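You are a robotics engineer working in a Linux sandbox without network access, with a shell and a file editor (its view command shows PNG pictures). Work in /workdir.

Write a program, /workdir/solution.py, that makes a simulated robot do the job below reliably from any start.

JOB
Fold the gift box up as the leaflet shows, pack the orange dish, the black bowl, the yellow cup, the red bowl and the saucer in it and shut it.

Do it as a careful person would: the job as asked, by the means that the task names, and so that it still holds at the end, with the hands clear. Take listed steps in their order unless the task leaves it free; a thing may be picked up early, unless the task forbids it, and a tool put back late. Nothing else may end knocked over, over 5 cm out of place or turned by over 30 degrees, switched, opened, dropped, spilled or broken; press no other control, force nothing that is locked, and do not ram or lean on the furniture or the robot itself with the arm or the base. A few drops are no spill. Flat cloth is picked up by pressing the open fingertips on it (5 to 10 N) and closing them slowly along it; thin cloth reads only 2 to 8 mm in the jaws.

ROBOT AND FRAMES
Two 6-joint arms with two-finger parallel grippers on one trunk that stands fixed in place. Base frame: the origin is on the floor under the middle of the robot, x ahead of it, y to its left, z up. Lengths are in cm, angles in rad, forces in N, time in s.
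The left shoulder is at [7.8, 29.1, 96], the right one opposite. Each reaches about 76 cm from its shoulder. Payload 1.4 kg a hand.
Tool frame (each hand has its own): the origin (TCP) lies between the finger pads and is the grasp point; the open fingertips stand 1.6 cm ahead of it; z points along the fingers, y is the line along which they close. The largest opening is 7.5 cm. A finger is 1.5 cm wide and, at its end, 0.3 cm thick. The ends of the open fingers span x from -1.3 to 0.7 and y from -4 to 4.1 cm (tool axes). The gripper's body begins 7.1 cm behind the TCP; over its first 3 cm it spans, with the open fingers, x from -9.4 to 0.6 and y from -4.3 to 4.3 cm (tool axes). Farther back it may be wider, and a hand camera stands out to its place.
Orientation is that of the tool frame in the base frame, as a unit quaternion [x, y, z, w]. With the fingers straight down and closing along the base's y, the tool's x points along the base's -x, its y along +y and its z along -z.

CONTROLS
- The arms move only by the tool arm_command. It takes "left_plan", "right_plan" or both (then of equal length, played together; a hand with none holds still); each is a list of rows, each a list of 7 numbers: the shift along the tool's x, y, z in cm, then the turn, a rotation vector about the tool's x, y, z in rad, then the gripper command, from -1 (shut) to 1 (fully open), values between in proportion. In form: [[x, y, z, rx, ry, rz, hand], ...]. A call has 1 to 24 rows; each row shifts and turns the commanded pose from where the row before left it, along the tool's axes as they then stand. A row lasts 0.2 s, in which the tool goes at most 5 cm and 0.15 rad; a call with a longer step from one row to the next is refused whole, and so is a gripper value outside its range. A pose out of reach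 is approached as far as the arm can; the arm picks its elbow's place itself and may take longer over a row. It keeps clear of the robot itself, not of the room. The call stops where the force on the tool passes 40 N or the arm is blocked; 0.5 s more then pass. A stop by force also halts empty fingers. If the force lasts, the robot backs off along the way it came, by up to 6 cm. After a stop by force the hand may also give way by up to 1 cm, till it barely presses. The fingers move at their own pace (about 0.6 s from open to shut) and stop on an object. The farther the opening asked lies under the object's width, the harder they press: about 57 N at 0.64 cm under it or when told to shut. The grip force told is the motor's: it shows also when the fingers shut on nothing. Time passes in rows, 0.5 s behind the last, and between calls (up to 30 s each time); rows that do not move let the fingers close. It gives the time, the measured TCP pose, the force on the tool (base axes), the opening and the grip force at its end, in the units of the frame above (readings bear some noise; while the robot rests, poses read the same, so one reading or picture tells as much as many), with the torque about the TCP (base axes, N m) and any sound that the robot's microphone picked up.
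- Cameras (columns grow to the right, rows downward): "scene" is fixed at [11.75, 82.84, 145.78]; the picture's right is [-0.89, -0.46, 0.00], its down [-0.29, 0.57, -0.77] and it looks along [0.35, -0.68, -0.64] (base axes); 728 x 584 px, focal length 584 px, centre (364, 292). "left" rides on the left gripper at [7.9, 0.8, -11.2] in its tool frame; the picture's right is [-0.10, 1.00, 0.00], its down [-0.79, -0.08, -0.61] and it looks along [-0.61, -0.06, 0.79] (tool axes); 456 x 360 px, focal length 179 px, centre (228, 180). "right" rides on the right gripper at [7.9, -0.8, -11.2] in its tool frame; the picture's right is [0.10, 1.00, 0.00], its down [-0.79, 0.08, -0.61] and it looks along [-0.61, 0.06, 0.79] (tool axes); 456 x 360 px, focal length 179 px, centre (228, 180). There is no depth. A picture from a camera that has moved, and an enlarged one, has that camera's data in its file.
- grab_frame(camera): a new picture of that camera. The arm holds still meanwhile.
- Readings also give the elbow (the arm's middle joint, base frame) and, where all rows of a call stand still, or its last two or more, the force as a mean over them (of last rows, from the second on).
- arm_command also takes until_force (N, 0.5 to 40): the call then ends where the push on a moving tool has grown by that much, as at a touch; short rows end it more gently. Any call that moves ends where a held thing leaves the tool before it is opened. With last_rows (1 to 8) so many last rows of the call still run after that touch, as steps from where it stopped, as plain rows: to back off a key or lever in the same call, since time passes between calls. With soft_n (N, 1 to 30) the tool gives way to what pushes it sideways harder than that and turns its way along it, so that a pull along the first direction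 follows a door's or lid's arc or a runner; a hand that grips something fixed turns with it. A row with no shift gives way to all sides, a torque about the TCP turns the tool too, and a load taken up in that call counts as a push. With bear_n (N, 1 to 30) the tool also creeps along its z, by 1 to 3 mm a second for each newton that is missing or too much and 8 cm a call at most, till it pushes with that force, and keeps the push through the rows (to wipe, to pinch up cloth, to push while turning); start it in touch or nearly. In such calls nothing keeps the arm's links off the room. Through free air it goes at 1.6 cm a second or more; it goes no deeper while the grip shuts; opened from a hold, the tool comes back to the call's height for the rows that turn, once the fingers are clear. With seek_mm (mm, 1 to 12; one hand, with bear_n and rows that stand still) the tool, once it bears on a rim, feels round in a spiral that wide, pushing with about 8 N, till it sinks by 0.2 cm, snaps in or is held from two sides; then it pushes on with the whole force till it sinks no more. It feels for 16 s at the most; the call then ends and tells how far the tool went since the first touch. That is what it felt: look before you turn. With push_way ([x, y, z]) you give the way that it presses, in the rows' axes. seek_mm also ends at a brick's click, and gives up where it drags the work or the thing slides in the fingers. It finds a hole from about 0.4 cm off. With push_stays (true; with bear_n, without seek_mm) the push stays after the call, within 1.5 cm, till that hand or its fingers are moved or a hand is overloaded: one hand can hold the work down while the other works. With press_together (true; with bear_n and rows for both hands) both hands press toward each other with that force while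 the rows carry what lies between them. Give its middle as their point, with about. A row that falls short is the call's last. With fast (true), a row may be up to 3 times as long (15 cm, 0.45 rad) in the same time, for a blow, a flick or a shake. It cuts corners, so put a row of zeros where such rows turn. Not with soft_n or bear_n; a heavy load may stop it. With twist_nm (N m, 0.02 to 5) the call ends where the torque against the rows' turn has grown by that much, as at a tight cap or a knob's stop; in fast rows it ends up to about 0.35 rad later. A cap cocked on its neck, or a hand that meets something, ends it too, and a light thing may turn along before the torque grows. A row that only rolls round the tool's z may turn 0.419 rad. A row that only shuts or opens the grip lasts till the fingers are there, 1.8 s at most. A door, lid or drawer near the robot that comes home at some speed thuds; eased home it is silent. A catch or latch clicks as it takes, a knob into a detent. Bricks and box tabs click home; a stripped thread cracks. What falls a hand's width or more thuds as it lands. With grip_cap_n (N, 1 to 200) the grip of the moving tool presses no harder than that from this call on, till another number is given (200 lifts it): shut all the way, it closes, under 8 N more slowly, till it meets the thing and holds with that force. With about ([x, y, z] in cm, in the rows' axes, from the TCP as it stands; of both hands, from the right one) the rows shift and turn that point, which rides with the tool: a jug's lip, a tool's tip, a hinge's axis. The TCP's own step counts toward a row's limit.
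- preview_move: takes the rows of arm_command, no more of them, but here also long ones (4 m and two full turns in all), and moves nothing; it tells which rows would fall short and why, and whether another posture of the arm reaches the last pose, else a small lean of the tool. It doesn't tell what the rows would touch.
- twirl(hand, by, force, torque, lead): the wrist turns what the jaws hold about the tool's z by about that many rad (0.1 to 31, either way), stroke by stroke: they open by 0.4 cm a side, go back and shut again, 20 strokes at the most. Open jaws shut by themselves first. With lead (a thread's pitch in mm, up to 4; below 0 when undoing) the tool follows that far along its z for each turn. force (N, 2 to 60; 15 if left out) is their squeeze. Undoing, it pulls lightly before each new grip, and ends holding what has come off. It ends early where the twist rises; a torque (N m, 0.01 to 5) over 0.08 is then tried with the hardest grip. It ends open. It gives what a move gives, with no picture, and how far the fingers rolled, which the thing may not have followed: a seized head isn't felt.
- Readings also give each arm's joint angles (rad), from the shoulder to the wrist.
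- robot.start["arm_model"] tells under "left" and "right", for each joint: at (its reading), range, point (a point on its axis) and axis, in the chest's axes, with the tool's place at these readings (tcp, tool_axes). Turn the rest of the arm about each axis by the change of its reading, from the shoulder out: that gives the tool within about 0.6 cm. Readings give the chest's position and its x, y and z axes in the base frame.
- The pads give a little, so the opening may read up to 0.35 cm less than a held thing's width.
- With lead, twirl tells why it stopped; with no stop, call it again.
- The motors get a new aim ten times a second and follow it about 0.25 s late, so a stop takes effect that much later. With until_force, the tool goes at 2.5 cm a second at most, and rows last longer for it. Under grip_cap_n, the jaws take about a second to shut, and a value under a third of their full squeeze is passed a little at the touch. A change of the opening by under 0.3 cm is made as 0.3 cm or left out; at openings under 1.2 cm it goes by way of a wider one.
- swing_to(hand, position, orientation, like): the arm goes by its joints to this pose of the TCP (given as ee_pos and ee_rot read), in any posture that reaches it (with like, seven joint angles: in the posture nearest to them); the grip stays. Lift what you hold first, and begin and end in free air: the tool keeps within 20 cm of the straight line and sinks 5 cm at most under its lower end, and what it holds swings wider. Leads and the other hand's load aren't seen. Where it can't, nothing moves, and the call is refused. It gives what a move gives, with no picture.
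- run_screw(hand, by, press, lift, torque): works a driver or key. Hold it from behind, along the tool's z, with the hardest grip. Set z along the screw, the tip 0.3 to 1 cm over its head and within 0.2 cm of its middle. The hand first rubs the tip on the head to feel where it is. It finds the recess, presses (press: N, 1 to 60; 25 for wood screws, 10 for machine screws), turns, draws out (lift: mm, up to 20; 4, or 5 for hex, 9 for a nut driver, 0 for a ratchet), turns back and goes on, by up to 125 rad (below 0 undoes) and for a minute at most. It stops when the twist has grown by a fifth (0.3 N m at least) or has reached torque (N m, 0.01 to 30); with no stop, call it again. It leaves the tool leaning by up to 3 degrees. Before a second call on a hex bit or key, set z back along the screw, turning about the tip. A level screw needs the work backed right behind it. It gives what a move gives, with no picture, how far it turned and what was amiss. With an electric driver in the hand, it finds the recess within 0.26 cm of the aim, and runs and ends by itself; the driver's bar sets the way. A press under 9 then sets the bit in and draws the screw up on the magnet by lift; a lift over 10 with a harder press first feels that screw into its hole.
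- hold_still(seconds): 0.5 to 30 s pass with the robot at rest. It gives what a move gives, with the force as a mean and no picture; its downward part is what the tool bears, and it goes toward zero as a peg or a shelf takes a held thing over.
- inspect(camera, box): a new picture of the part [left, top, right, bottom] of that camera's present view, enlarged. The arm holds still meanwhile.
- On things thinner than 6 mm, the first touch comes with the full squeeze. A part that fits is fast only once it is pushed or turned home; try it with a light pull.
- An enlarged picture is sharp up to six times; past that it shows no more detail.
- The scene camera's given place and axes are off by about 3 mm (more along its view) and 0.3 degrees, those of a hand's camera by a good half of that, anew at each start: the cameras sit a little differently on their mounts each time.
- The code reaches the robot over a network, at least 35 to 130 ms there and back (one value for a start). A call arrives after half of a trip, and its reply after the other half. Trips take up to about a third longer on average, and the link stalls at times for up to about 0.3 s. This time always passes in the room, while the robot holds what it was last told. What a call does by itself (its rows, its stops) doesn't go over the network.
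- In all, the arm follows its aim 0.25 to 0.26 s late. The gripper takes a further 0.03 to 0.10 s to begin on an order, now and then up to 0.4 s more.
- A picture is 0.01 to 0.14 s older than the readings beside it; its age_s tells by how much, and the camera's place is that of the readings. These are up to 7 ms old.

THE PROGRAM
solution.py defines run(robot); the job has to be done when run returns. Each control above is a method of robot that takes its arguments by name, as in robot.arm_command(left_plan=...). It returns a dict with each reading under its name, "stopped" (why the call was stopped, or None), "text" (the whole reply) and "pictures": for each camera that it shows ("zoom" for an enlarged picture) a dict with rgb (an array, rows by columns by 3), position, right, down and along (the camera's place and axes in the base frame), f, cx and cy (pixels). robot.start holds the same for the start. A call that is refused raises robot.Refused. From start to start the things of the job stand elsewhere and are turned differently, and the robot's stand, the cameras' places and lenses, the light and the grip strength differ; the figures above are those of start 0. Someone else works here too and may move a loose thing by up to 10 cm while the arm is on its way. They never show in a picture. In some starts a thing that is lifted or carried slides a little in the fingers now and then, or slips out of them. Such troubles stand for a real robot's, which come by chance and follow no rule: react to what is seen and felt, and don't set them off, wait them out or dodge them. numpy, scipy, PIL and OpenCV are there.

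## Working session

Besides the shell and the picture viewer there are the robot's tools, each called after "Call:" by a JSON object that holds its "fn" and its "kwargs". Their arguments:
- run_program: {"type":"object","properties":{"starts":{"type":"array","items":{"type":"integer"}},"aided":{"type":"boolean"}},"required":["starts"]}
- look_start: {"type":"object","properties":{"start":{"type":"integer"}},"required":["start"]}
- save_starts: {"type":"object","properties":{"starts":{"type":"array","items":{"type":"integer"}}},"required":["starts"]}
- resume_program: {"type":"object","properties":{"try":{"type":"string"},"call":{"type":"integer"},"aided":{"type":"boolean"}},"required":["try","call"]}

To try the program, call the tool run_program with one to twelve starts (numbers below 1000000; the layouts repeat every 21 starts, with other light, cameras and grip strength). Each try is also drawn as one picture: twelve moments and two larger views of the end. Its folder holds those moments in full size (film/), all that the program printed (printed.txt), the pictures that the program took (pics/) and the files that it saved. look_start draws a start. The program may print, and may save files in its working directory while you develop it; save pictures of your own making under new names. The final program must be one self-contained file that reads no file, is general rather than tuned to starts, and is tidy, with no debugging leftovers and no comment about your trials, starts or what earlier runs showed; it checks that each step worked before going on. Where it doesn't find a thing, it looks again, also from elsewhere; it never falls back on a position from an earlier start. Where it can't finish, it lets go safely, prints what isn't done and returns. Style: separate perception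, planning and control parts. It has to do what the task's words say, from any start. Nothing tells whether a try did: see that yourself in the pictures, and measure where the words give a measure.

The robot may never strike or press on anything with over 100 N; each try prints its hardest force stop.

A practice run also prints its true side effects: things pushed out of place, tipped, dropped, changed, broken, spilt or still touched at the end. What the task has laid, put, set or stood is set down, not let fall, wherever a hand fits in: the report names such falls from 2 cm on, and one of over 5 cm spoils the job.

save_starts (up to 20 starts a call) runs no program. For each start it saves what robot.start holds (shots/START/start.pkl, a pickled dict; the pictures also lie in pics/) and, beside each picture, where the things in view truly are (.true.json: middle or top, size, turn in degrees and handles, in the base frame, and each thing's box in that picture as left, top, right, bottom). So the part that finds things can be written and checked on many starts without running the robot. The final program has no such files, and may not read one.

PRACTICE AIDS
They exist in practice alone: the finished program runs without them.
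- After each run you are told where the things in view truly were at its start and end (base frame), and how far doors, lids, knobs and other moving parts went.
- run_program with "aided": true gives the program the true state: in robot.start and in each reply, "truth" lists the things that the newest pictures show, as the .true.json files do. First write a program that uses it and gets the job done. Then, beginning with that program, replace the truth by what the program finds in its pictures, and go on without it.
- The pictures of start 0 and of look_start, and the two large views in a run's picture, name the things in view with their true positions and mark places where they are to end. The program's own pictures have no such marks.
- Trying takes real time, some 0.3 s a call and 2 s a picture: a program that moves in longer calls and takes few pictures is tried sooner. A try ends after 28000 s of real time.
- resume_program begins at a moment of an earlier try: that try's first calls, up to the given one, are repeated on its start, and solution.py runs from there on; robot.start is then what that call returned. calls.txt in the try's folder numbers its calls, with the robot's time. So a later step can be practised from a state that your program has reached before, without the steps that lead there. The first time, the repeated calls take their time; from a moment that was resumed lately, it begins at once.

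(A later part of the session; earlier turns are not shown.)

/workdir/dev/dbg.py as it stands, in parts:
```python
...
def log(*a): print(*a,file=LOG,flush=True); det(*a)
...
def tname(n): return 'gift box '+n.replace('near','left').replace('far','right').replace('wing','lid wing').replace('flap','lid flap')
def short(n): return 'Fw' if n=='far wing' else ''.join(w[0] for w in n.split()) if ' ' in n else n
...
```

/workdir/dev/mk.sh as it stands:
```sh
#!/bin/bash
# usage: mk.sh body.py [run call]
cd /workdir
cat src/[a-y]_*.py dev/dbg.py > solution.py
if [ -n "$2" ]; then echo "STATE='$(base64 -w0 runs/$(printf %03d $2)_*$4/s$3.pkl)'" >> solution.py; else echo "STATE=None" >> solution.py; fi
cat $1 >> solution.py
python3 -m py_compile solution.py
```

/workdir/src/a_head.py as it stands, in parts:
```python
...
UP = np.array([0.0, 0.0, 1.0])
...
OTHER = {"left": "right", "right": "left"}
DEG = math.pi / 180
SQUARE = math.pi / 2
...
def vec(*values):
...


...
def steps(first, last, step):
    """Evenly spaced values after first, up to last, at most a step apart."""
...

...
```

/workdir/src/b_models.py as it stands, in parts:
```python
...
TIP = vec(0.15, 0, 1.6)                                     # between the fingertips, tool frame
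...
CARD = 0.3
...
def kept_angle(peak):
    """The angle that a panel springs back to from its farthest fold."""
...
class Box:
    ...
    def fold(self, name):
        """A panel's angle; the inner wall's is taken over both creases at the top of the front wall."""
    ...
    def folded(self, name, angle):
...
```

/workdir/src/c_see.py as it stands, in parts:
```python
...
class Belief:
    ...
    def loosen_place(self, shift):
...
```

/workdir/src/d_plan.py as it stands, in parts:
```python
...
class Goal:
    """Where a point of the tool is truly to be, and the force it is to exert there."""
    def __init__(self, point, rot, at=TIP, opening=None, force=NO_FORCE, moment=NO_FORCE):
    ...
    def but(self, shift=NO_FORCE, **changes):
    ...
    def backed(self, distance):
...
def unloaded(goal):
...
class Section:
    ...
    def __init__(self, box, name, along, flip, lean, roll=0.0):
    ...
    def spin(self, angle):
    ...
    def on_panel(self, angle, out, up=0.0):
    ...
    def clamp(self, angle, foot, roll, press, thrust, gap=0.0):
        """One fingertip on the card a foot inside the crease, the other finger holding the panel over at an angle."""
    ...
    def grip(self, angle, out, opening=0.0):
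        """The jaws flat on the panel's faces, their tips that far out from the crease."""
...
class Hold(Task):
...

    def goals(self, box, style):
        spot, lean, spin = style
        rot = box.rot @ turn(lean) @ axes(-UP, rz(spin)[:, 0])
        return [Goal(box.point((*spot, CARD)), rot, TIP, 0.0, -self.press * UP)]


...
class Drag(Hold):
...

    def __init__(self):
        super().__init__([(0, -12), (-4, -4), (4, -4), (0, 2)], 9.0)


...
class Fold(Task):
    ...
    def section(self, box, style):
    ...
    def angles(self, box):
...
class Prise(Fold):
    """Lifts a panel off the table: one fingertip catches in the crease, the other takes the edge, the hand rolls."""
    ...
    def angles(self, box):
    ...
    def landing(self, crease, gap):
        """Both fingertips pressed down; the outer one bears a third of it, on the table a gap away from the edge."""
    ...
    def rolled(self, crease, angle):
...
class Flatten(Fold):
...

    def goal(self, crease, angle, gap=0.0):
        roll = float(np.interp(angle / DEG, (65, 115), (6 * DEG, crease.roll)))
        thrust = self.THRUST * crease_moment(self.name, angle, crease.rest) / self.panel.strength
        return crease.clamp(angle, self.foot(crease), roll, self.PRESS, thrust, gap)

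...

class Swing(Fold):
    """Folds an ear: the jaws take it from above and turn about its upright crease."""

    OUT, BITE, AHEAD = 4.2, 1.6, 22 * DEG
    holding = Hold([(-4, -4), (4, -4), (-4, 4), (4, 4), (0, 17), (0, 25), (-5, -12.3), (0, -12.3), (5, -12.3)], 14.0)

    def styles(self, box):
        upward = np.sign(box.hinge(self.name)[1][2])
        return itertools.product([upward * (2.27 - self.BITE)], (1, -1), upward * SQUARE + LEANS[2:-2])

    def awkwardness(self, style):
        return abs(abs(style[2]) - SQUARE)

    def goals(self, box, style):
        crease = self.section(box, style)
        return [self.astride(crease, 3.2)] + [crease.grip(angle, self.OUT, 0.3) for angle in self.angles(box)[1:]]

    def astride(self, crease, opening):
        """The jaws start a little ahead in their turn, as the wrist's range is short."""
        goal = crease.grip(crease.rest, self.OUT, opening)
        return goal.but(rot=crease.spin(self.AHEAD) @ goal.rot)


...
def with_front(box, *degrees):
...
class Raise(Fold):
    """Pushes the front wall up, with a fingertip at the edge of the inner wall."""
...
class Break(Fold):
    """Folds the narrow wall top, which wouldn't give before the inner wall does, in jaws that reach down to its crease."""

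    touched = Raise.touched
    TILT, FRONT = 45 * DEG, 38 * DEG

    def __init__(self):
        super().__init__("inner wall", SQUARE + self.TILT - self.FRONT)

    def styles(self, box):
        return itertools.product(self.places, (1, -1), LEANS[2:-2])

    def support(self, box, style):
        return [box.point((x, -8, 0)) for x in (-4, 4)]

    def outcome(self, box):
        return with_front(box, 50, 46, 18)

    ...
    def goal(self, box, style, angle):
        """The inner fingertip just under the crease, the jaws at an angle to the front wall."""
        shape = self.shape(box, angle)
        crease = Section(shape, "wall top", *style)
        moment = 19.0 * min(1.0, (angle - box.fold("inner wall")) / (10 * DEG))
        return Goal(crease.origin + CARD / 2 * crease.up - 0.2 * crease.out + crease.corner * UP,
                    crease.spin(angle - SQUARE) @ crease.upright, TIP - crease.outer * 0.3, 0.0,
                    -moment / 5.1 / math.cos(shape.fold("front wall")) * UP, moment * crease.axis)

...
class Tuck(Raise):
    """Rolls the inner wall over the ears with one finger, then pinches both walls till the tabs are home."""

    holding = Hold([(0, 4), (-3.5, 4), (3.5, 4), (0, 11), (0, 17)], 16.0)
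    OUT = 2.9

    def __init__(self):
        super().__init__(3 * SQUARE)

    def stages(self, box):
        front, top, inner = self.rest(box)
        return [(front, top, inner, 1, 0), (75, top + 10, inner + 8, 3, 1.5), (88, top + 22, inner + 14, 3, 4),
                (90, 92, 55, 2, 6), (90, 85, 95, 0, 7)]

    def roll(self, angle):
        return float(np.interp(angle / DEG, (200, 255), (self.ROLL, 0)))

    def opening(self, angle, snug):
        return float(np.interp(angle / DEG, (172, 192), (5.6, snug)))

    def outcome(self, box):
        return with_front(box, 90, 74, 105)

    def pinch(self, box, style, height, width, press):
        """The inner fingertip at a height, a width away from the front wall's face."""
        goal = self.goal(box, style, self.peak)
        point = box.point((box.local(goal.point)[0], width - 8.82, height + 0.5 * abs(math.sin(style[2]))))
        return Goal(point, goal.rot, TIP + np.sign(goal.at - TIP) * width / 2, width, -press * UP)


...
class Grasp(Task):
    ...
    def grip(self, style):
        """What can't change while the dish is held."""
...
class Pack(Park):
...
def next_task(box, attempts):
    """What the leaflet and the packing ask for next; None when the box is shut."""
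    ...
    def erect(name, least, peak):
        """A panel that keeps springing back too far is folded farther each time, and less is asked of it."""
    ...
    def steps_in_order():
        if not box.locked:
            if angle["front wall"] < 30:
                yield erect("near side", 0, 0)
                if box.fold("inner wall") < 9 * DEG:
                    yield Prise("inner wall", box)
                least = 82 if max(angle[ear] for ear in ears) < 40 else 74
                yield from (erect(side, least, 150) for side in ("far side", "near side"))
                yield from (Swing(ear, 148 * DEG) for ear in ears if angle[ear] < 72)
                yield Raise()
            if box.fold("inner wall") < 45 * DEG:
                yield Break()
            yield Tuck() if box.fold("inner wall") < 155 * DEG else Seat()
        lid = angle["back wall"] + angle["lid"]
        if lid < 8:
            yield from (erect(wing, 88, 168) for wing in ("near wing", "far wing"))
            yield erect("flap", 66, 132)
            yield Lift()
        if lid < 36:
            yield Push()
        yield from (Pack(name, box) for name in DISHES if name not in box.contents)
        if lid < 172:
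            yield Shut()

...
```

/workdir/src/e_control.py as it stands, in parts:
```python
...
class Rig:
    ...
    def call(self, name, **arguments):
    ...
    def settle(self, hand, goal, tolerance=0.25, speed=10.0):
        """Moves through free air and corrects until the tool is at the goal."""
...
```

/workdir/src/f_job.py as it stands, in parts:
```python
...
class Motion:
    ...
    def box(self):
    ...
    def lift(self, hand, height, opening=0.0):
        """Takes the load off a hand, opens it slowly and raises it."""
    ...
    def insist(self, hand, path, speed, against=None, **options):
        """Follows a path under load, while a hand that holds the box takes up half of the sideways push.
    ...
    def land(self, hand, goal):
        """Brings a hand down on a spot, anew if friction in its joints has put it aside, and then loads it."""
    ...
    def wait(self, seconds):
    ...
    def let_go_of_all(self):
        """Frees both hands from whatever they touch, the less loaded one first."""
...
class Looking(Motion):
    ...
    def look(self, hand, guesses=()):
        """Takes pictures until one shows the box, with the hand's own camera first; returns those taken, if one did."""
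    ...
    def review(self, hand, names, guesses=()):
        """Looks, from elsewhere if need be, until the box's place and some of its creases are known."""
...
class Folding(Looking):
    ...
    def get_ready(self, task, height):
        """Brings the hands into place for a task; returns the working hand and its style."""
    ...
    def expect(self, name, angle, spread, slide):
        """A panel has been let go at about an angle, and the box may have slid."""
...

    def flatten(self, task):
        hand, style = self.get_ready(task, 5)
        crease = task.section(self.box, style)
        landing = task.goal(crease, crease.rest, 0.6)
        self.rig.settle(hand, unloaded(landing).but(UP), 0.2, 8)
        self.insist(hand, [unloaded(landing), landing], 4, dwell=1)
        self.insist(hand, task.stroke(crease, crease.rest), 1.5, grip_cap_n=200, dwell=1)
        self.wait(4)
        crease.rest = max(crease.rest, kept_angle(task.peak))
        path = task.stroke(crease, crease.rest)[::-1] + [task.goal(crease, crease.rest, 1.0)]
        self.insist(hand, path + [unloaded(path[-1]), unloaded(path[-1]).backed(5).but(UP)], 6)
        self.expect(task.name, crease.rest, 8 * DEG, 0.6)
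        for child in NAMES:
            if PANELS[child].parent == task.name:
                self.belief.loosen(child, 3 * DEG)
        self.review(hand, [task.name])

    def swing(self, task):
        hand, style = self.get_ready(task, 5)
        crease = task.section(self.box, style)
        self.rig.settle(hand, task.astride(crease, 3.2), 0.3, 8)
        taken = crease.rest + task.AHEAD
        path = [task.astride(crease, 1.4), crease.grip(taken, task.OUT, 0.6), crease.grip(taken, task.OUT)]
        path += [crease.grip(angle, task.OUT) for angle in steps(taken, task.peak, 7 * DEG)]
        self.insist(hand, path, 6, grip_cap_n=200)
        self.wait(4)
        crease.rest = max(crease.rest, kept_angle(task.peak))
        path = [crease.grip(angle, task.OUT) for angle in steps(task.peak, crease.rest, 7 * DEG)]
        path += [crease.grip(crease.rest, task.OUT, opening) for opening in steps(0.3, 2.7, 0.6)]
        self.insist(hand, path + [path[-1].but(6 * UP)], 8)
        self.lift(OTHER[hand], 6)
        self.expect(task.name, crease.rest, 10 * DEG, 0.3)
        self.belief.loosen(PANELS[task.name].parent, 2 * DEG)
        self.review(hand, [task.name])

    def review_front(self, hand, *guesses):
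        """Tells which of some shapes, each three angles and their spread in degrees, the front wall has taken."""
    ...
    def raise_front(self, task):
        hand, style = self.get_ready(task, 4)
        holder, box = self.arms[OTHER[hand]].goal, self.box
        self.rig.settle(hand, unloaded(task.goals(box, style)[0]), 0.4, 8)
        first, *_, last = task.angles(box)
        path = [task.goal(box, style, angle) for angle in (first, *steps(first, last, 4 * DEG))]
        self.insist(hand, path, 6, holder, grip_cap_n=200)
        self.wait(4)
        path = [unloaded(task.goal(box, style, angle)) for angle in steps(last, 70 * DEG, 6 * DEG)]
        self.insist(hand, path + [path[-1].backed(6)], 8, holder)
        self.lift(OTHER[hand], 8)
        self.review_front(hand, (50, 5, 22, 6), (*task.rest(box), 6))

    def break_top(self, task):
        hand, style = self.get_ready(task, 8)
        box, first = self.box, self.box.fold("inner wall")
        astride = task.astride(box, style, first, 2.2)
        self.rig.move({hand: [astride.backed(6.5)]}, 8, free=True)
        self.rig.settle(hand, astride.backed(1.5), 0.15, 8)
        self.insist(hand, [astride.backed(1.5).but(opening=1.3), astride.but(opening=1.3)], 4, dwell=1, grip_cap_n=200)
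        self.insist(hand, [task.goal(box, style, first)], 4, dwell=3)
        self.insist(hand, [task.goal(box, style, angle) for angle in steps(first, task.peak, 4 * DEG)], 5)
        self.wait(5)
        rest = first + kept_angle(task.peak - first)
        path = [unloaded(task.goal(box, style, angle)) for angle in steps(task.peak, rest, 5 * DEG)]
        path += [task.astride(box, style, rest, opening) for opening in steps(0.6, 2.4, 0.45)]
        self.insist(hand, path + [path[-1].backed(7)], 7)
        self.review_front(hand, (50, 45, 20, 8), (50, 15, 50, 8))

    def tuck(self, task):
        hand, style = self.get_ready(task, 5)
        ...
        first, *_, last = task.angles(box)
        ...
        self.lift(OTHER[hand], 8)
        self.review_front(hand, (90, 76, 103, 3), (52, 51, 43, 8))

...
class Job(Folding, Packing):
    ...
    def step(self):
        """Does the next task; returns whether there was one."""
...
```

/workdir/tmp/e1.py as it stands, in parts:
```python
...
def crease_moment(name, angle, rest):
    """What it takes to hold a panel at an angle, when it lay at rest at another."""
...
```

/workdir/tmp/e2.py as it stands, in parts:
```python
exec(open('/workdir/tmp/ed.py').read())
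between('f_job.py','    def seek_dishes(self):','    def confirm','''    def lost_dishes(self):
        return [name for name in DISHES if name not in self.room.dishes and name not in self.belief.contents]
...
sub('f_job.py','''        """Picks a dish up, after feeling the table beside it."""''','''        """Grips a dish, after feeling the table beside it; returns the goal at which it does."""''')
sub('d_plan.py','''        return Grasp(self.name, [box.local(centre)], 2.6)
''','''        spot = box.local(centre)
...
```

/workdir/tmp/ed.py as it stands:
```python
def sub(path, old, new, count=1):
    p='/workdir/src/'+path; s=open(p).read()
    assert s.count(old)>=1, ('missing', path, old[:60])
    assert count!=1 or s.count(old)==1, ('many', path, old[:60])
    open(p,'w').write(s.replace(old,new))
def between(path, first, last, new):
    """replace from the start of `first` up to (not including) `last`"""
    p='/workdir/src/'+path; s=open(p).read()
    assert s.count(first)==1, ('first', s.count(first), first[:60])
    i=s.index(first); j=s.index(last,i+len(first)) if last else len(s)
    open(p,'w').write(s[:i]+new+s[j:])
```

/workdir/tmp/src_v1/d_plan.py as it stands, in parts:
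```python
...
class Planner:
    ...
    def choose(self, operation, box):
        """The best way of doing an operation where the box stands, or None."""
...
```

```bash
cd /workdir && python3 - <<'E'
import sys; sys.path.insert(0,'tmp')
from ed import *
between('d_plan.py','''    def goal(self, crease, angle, gap=0.0):
        roll = float(np.interp(angle / DEG, (65, 115)''','''    def goals(self, box, style):
        crease = self.section(box, style)
        first, *others = self.angles(box)
        return [self.goal(crease, first, 0.6)]''','''    def goal(self, crease, angle, gap=0.0, slip=0.0):
        roll = float(np.interp(angle / DEG, (65, 115), (6 * DEG, crease.roll)))
        thrust = self.THRUST * crease_moment(self.name, angle, crease.rest) / self.panel.strength
        return crease.clamp(angle, self.foot(crease) - slip, roll, self.PRESS, thrust, gap)

    def stroke(self, crease, first, slip=0.0):
        """Goals up to the peak, as far apart as the jaws' least step."""
        goals = [self.goal(crease, self.peak, 0, slip)]
        for angle in steps(self.peak, first, DEG):
            goal = self.goal(crease, angle, 0, slip)
            if goal.opening > goals[-1].opening + 0.31:
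                goals.append(goal)
        return goals[::-1]

''')
between('d_plan.py','''    touched = Raise.touched
    TILT, FRONT = 45''','''    def __init__(self):
        super().__init__("inner wall", SQUARE + self.TILT''','''    touched = Raise.touched
    TILT, FRONT = 45 * DEG, 30 * DEG

''')
sub('d_plan.py','return with_front(box, 50, 46, 18)','return with_front(box, 45, 52, 18)')
between('d_plan.py','''        moment = 19.0 * min(1.0, (angle - box.fold("inner wall"))''','''                    crease.spin(angle - SQUARE) @ crease.upright, TIP - crease.outer * 0.3''','''        moment = 26.0 * min(1.0, (angle - box.fold("inner wall")) / (10 * DEG))
        depth = np.interp(angle / DEG, (40, 80), (0.55, 0.15))
        return Goal(crease.origin + CARD / 2 * crease.up - depth * crease.out + crease.corner * UP,
''')
between('f_job.py','''        self.insist(hand, [task.goal(box, style, angle) for angle in steps(first, task.peak, 4 * DEG)], 5)
        self.wait(5)
        rest = first''','''        rest = first + kept''','''        offset, marks = 0.0, (first, (first + task.peak) / 2, task.peak, task.peak, task.peak)
        for begin, end in zip(marks, marks[1:]):
            path = [task.goal(box, style, angle) for angle in steps(begin, end, 4 * DEG)]
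            self.insist(hand, [goal.but(offset * UP) for goal in path], 5, dwell=1)
            offset += 1.2 * min(0.0, (path[-1].point - self.arms[hand].point(path[-1].at))[2])
        self.wait(5)
''')
sub('f_job.py','self.review_front(hand, (50, 45, 20, 8), (50, 15, 50, 8))','self.review_front(hand, (45, 50, 18, 7), (45, 15, 50, 8))')
sub('f_job.py','''        self.lift(OTHER[hand], 8)
        self.review_front(hand, (90, 76, 103, 3), (52, 51, 43, 8))''','''        self.lift(OTHER[hand], 8)
        self.review_front(hand, *task.RESULTS)''')
sub('f_job.py','self.review_front(hand, (90, 76, 103, 3), (52, 51, 43, 8))','self.review_front(hand, *Tuck.RESULTS)')
sub('d_plan.py','''    OUT = 2.9
''','''    OUT = 2.9
    RESULTS = (90, 78, 101, 3), (52, 52, 25, 7), (52, 50, 62, 7)        # tucked in, or sprung back
''')
between('f_job.py','''        self.insist(hand, task.stroke(crease, crease.rest), 1.5, grip_cap_n=200, dwell=1)''','''        self.insist(hand, path + [unloaded(path[-1]), unloaded(path[-1]).backed(5).but(UP)], 6)''','''        self.insist(hand, task.stroke(crease, crease.rest), 1.5, grip_cap_n=200, dwell=1)
        arm, slip = self.arms[hand], 0.0
        for _ in range(2):
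            self.expect(task.name, task.peak - 8 * DEG, 10 * DEG, 1.5)
            self.look(hand)
            crease = task.section(self.box.folded(task.name, crease.rest), style)
            slip = np.clip((arm.point(arm.goal.at) - crease.origin) @ crease.out + task.foot(crease), -0.5, 2.0)
            path = [goal for goal in task.stroke(crease, crease.rest, slip) if goal.opening < arm.grip - 0.15]
            if not path:
                break
            self.insist(hand, path, 1.5, dwell=1)
        self.wait(4)
        foot = task.foot(crease) - slip
        crease.rest = max(crease.rest, kept_angle(task.peak))
        slip = task.foot(crease) - foot
        path = task.stroke(crease, crease.rest, slip)[::-1] + [task.goal(crease, crease.rest, 1.0, slip)]
''')
sub('f_job.py','''        path = [crease.grip(angle, task.OUT) for angle in steps(task.peak, crease.rest, 7 * DEG)]
        path += [crease.grip(crease.rest, task.OUT, opening) for opening in steps(0.3, 2.7, 0.6)]
        self.insist(hand, path + [path[-1].but(6 * UP)], 8)''','''        path = [crease.grip(angle, task.OUT) for angle in steps(task.peak, crease.rest, 7 * DEG)]
        path += 2 * [path[-1].but(force=-task.PRESS * UP)]
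        path += [unloaded(path[-1]).but(opening=opening) for opening in steps(0.3, 2.7, 0.6)]
        self.insist(hand, path + [path[-1].but(6 * UP)], 8)''')
sub('d_plan.py','''    OUT, BITE, AHEAD = 4.2, 1.6, 22 * DEG
''','''    OUT, BITE, AHEAD = 4.2, 1.6, 22 * DEG
    PRESS = 4.0         # down on the folded ear, to leave the side upright
''')
sub('d_plan.py','''least = 82 if max(angle[ear] for ear in ears) < 40 else 74
                yield from (erect(side, least, 150)''','''least = 83 if max(angle[ear] for ear in ears) < 40 else 70
                yield from (erect(side, least, 156)''')
E
grep -n "def expect\b" -A12 src/c_see.py; grep -n "def loosen_place" -A8 src/c_see.py
cat > tmp/x7.py <<'E'
def trial(job,task,hand,style,inner,cap,press,thrust,share,hook):
    arm=job.arms[hand]; crease=task.section(job.box,style); L=crease.span
    def pose(angle,foot,width,opening,thrust,share=0):
        point=crease.origin-foot*crease.out+(CARD/2+crease.corner)*crease.up
        edge=crease.on_panel(angle,width-foot,-CARD/2-hook)-point
        roll=math.atan2(edge@crease.up,edge@crease.out)
        force=-press*UP-thrust*crease.out
        moment=(crease_moment(task.name,angle,0)-share*press*width)*crease.axis
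        return Goal(point,crease.spin(roll)@crease.upright,TIP-crease.outer*width/2,opening,force,moment)
    if inner is None:
        job.land(hand, task.landing(crease, 1.0))
        path = [task.landing(crease, gap) for gap in (0.75, 0.5, 0.25, 0.0)]
        job.insist(hand, path + [path[-1].but(opening=crease.span - 0.75)], 4, dwell=3, grip_cap_n=200)
        first=task.rolled(crease, crease.rest); error = arm.point(first.at) - first.point
        s0=f'{arm.squeeze:.0f}/{arm.opening-L:.1f}'
        path=[task.rolled(crease, a).but(error) for a in steps(0,14*DEG,1.5*DEG)]
        job.insist(hand,path,4,grip_cap_n=cap)
    else:
        w=L+inner+0.8
        job.land(hand,pose(0,inner,w,w,0,share))
        w=L+inner
        job.insist(hand,[pose(0,inner,w,0.0,thrust,share)],4,dwell=5,grip_cap_n=cap)
        s0=f'{arm.squeeze:.0f}/{arm.opening-L:.1f}'
        w=arm.opening+0.15; foot=w-L
        first=pose(0,foot,w,0.0,thrust); error=(arm.point(first.at)-first.point)*vec(1,1,0)
        path=[pose(0,foot,w,0.0,thrust,share/2).but(error)]+[pose(a,foot,w,0.0,thrust).but(error) for a in steps(0,14*DEG,1.5*DEG)]
        job.insist(hand,path,4,grip_cap_n=cap)
    job.rig.call('grab_frame',camera=hand); a=job.rig.robot.fresh.get(tname(task.name),{}).get('now',-99)
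    s=f'{s0}>{arm.squeeze:.0f}/{arm.opening-L:.1f}={a:.0f}'
    w=arm.opening
    job.insist(hand,[g.but(opening=w+.1,force=-8*UP) for g in path[::-3]]+[unloaded(path[0]).but(opening=w+.7),unloaded(path[0]).but(3*UP,opening=w+1.2)],6,grip_cap_n=200)
    return s
V=[(None,16,19,4,.33,0),(None,10,19,4,.33,0),(1.0,10,20,2,.25,0),(1.0,13,22,3,.25,0),(1.0,7.5,20,2,.25,0),(1.0,10,20,5,.25,0),(1.0,10,20,0,.25,0),(1.0,13,22,3,.12,0)]
def main(job):
    n=0
    for name in ['near wing','inner wall','far wing','near side','flap']:
        task=Prise(name,job.box)
        if job.planner.choose(task,job.box)==math.inf or n==3: continue
        n+=1
        hand,style=job.get_ready(task,4); out=[]
        for v in V:
          try: s=trial(job,task,hand,style,*v)
          except Setback as e:
            s='stop'; job.let_go_of_all(); job.get_ready(task,4)
          out.append(s)
          job.belief.loosen_place(.4); job.belief.expect(name,0,2*DEG); job.review(hand,[])
        log(short(name),hand[0],np.round(style,1),' '.join(out))
E
cat > tmp/x8.py <<'E'
def upto(job,stop):
    while True:
        try:
            if isinstance(next_task(job.box,job.planner.attempts),stop) or not job.step(): return
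        except Setback as e:
            log('  ! outer',e); job.doubts=list(job.doubts or [])
E
(cat tmp/x7.py tmp/x8.py; cat <<'E'
prise_test=main
def main(job):
    b=job.box
    if abs(b.x-47)<1.5 and b.y>5 or abs(b.x-40)<1.5 and abs(b.y+2)<2: prise_test(job)
    else:
        while not job.belief.locked:
            try: job.step()
            except Setback as e: log('  ! outer',e); job.doubts=list(job.doubts or [])
            if job.planner.attempts['tuck the inner wall']>1: break
E
) > tmp/x9.py; dev/mk.sh tmp/x9.py
```

```text
299:    def expect(self, name, value, spread):
300-        """Starts a quantity anew from a guess."""
301-        i = self.INDEX[name]
302-        self.mean[i], self.cov[i], self.cov[:, i] = value, 0, 0
303-        self.cov[i, i] = spread ** 2
304-
305-    def loosen(self, name, spread):
306-        self.cov[self.INDEX[name], self.INDEX[name]] += spread ** 2
307-
308-    def loosen_place(self, shift):
309-        for name, spread in (("x", shift), ("y", shift), ("yaw", shift / 12)):
310-            self.loosen(name, spread)
311-
308:    def loosen_place(self, shift):
309-        for name, spread in (("x", shift), ("y", shift), ("yaw", shift / 12)):
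310-            self.loosen(name, spread)
311-
312-    def slid(self, place):
313-        """The box has been taken to about a place."""
314-        for name, value, spread in zip(("x", "y", "yaw"), place, (1.0, 1.0, 0.08)):
315-            self.expect(name, value, spread)
316-Traceback (most recent call last):
  File "<stdin>", line 33, in <module>
  File "/workdir/tmp/ed.py", line 10, in between
    i=s.index(first); j=s.index(last,i+len(first)) if last else len(s)
                        ~~~~~~~^^^^^^^^^^^^^^^^^^^
ValueError: substring not found
```

```bash
cd /workdir && python3 - <<'E'
import sys; sys.path.insert(0,'tmp')
from ed import *
between('d_plan.py','''    def goal(self, crease, angle, gap=0.0, slip=0.0):''','''class Swing(Fold):''','''    def goal(self, crease, foot, angle, gap=0.0):
        roll = float(np.interp(angle / DEG, (65, 115), (6 * DEG, crease.roll)))
        thrust = self.THRUST * crease_moment(self.name, angle, crease.rest) / self.panel.strength
        return crease.clamp(angle, foot, roll, self.PRESS, thrust, gap)

    def stroke(self, crease, foot):
        """Goals up to the peak, as far apart as the jaws' least step."""
        goals = [self.goal(crease, foot, self.peak)]
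        for angle in steps(self.peak, crease.rest, DEG):
            goal = self.goal(crease, foot, angle)
            if goal.opening > goals[-1].opening + 0.31:
                goals.append(goal)
        return goals[::-1]

    def goals(self, box, style):
        crease = self.section(box, style)
        foot, (first, *others) = self.foot(crease), self.angles(box)
        return [self.goal(crease, foot, first, 0.6)] + [self.goal(crease, foot, angle) for angle in others]


''')
sub('f_job.py','''        self.insist(hand, [task.goal(box, style, angle) for angle in steps(first, task.peak, 4 * DEG)], 5)
        self.wait(5)
        rest = first''','''        offset, marks = 0.0, (first, (first + task.peak) / 2, task.peak, task.peak, task.peak)
        for begin, end in zip(marks, marks[1:]):
            path = [task.goal(box, style, angle) for angle in steps(begin, end, 4 * DEG)]
            self.insist(hand, [goal.but(offset * UP) for goal in path], 5, dwell=1)
            offset += 1.2 * min(0.0, (path[-1].point - self.arms[hand].point(path[-1].at))[2])
        self.wait(5)
        rest = first''')
sub('f_job.py','self.review_front(hand, (50, 45, 20, 8), (50, 15, 50, 8))','self.review_front(hand, (45, 50, 18, 7), (45, 15, 50, 8))')
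sub('f_job.py','''        self.lift(OTHER[hand], 8)
        self.review_front(hand, (90, 76, 103, 3), (52, 51, 43, 8))''','''        self.lift(OTHER[hand], 8)
        self.review_front(hand, *task.RESULTS)''')
sub('f_job.py','self.review_front(hand, (90, 76, 103, 3), (52, 51, 43, 8))','self.review_front(hand, *Tuck.RESULTS)')
sub('d_plan.py','''    OUT = 2.9
''','''    OUT = 2.9
    RESULTS = (90, 78, 101, 3), (52, 52, 25, 7), (52, 50, 62, 7)        # tucked in, or sprung back
''')
between('f_job.py','''    def flatten(self, task):''','''        self.expect(task.name, crease.rest, 8 * DEG, 0.6)''','''    def flatten(self, task):
        hand, style = self.get_ready(task, 5)
        arm, crease = self.arms[hand], task.section(self.box, style)
        foot = task.foot(crease)
        landing = task.goal(crease, foot, crease.rest, 0.6)
        self.rig.settle(hand, unloaded(landing).but(UP), 0.2, 8)
        self.insist(hand, [unloaded(landing), landing], 4, dwell=1)
        for _ in range(3):
            path = [goal for goal in task.stroke(crease, foot) if goal.opening < arm.grip - 0.15]
            if not path:
                break
            self.insist(hand, path, 1.5, grip_cap_n=200, dwell=1)
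            self.expect(task.name, task.peak - 8 * DEG, 10 * DEG, 1.5)
            self.look(hand)
            crease = task.section(self.box.folded(task.name, crease.rest), style)
            foot = np.clip((crease.origin - arm.point(arm.goal.at)) @ crease.out, foot - 1.6, foot + 0.5)
        self.wait(4)
        crease.rest = max(crease.rest, kept_angle(task.peak))
        path = task.stroke(crease, foot)[::-1] + [task.goal(crease, foot, crease.rest, 1.0)]
        self.insist(hand, path + [unloaded(path[-1]), unloaded(path[-1]).backed(5).but(UP)], 6)
''')
sub('f_job.py','''        path = [crease.grip(angle, task.OUT) for angle in steps(task.peak, crease.rest, 7 * DEG)]
        path += [crease.grip(crease.rest, task.OUT, opening) for opening in steps(0.3, 2.7, 0.6)]
        self.insist(hand, path + [path[-1].but(6 * UP)], 8)''','''        path = [crease.grip(angle, task.OUT) for angle in steps(task.peak, crease.rest, 7 * DEG)]
        path += 2 * [path[-1].but(force=-task.PRESS * UP)]
        path += [unloaded(path[-1]).but(opening=opening) for opening in steps(0.3, 2.7, 0.6)]
        self.insist(hand, path + [path[-1].but(6 * UP)], 8)''')
sub('d_plan.py','''    OUT, BITE, AHEAD = 4.2, 1.6, 22 * DEG
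''','''    OUT, BITE, AHEAD = 4.2, 1.6, 22 * DEG
    PRESS = 4.0         # down on the folded ear, to leave the side upright
''')
sub('d_plan.py','''least = 82 if max(angle[ear] for ear in ears) < 40 else 74
                yield from (erect(side, least, 150)''','''least = 83 if max(angle[ear] for ear in ears) < 40 else 70
                yield from (erect(side, least, 156)''')
E
sed -i 's/^        self.insist(hand, path, 1.5/&/' src/f_job.py; dev/mk.sh tmp/x9.py; cat src/d_plan2.py | sed -n 1,130p
```

```text
# ======================================================================================
# Planning: reach, clearance, routes and the place of the box
# ======================================================================================
# A margin is positive when all is well; one unit is about a centimetre or a tenth of a radian.

HAND_PLANES = [np.unique(ConvexHull(part).equations.round(5), axis=0) for part in hand_hulls(0.0)[4:]]
PLATFORM_FRONT, PLATFORM_TOP = 16.3, 89.0
BENT_ELBOW = 0.68
AMPLE = 1.5


def strain(margin):
    """What a short margin costs."""
    return np.where(margin > 0, np.maximum(0, AMPLE - margin) ** 2 / AMPLE, math.inf)


def raised_points(box, touched=()):
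    """Points of the card and the contents that stand above the table, and which of them lie on certain panels."""
    points = np.vstack([card_points(box)] + [box.point(spot) + DISHES[name].points for name, spot in box.contents.items()])
    gripped = np.zeros(len(points), bool)
    gripped[:len(CARD_PANEL)] = np.isin(CARD_PANEL, [NAMES.index(name) for name in touched])
    raised = points[:, 2] > TABLE + 0.6
    return points[raised], gripped[raised]


def hand_margin(goal, points, gripped):
    """Clearance of the hand from the table and from points, of which some may be between the jaws."""
    local = (points - goal.tcp) @ goal.rot
    from_finger = np.column_stack([local[:, 0], np.abs(local[:, 1]) - goal.opening / 2, local[:, 2]])[~gripped]
    margin = AMPLE
    for k, planes in enumerate(HAND_PLANES):
        near = from_finger if k < 4 else local
        if len(near):
            margin = min(margin, (near @ planes[:, :3].T + planes[:, 3]).max(1).min() - (0.1 if k < 3 else 0.5))
    for k, hull in enumerate(hand_hulls(goal.opening)):
        if k not in (0, 4):
            margin = min(margin, (hull @ goal.rot[2]).min() + goal.tcp[2] - TABLE - (0.4 if k in (1, 5) else 1.0))
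    return margin


def posture_margin(q):
    return np.minimum(10 * joint_margin(q) - 1, np.nan_to_num(10 * (q[..., 2] - BENT_ELBOW), nan=-9))


def balls_gap(first, second):
    """The least gap between two sets of balls, for any leading axes."""
    (a, radii), (b, other_radii) = first, second
    squares = dot(a, a)[..., None] + dot(b, b)[..., None, :] - 2 * a @ b.swapaxes(-1, -2)
    return (np.sqrt(np.maximum(squares, 0)) - radii[:, None] - other_radii).min((-1, -2))


def platform_margin(balls):
    centres, radii = balls
    beyond = np.maximum(centres[..., [0, 2]] - vec(PLATFORM_FRONT, PLATFORM_TOP), 0)
    return (np.linalg.norm(beyond, axis=-1) - radii)[..., :-4].min(-1) - 1.5


def place_rotations(places):
    out, side = arm_plane(places[:, 2])
    return np.stack([out, side, 0 * out + UP], -1)


def at_places(points, places):
    """Points of a box that stands at the origin, for each of many places (rows of x, y and yaw)."""
    return points @ place_rotations(places).swapaxes(1, 2) + (places * vec(1, 1, 0))[:, None]


def path_between(start, end):
    count = np.linalg.norm((end - start) * vec(1, 1, 20)) + 1
    return start + steps(0, 1, 1 / count)[:, None] * (end - start)


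class Way:
    """One hand and one style for a task, with the goals for a box that stands at the origin."""

    def __init__(self, hand, style, goals, support, cost, tall):
        self.hand, self.style, self.support, self.cost, self.tall = hand, style, np.array(support), cost, tall
        self.opening = max(goal.opening for goal in goals)
        self.tcps, self.rots, self.points, self.forces, self.moments = (
            np.array([getattr(goal, key) for goal in goals]) for key in ("tcp", "rot", "point", "force", "moment"))


class Planner:
    DRAG_COST, PARK_COST, RETRY_COST, CLOSED = 1.5, 1.5, 0.6, 30.0
    GRID = np.stack(np.meshgrid(np.arange(26, 57, 3), np.arange(-24, 13, 4), np.arange(-40, 41, 10) * DEG,
                                indexing="ij"), -1)

    def __init__(self, room):
        self.room = room
        self.maps = {}
        self.attempts, self.tried = Counter(), Counter()    # of tasks, and of their ways
        self.here = Counter()                               # of tasks since the box was last moved

    # ---- One task ----

    def room_margin(self, balls):
        centres, radii = balls
        return np.minimum(platform_margin(balls), (self.room.leaflet_distance(centres) - radii).min(-1) - 0.5)

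    def in_the_way(self, balls, names):
        """For each dish, whether an arm comes too near it; the last axes of the balls are goal, ball and place."""
        centres, radii = balls
        return [(self.room.dish_distance(name, centres) - radii).min((-1, -2)) < 0.8 for name in names]

    def ways(self, task, box, shapes, shifts=()):
        """The ways in which a hand keeps clear of the box itself, the least awkward first."""
        box = box.placed(0, 0, 0)
        clouds = [raised_points(shape.placed(0, 0, 0), task.touched) for shape in shapes]
        points = clouds[0][0]
        tall = cKDTree(points) if len(clouds) == 1 and (points[:, 2] > TABLE + 10).any() else None
        ways = []
        for style in task.styles(box):
            goals = task.goals(box, style)
            margin = task.brush + min(hand_margin(goal, *cloud) for goal, cloud in zip(itertools.cycle(goals), clouds))
            cost = task.awkwardness(style) + strain(margin)
            if margin > 0:
                support = task.support(box, style)
                for shifted in (box.placed(*shift) for shift in shifts):
                    goals, support = goals + task.goals(shifted, style), support + task.support(shifted, style)
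                ways += [Way(hand, style, goals, support, cost + self.RETRY_COST * self.tried[str(task), hand, str(style)], tall)
                         for hand in task.hands]
        return sorted(ways, key=lambda way: way.cost)

    def note(self, task):
        """Should a task be needed again, other ways and places than those it has had are the better."""
        self.attempts[str(task)] += 1
        if isinstance(task, (Drag, Slide)):
            self.here.clear()
```

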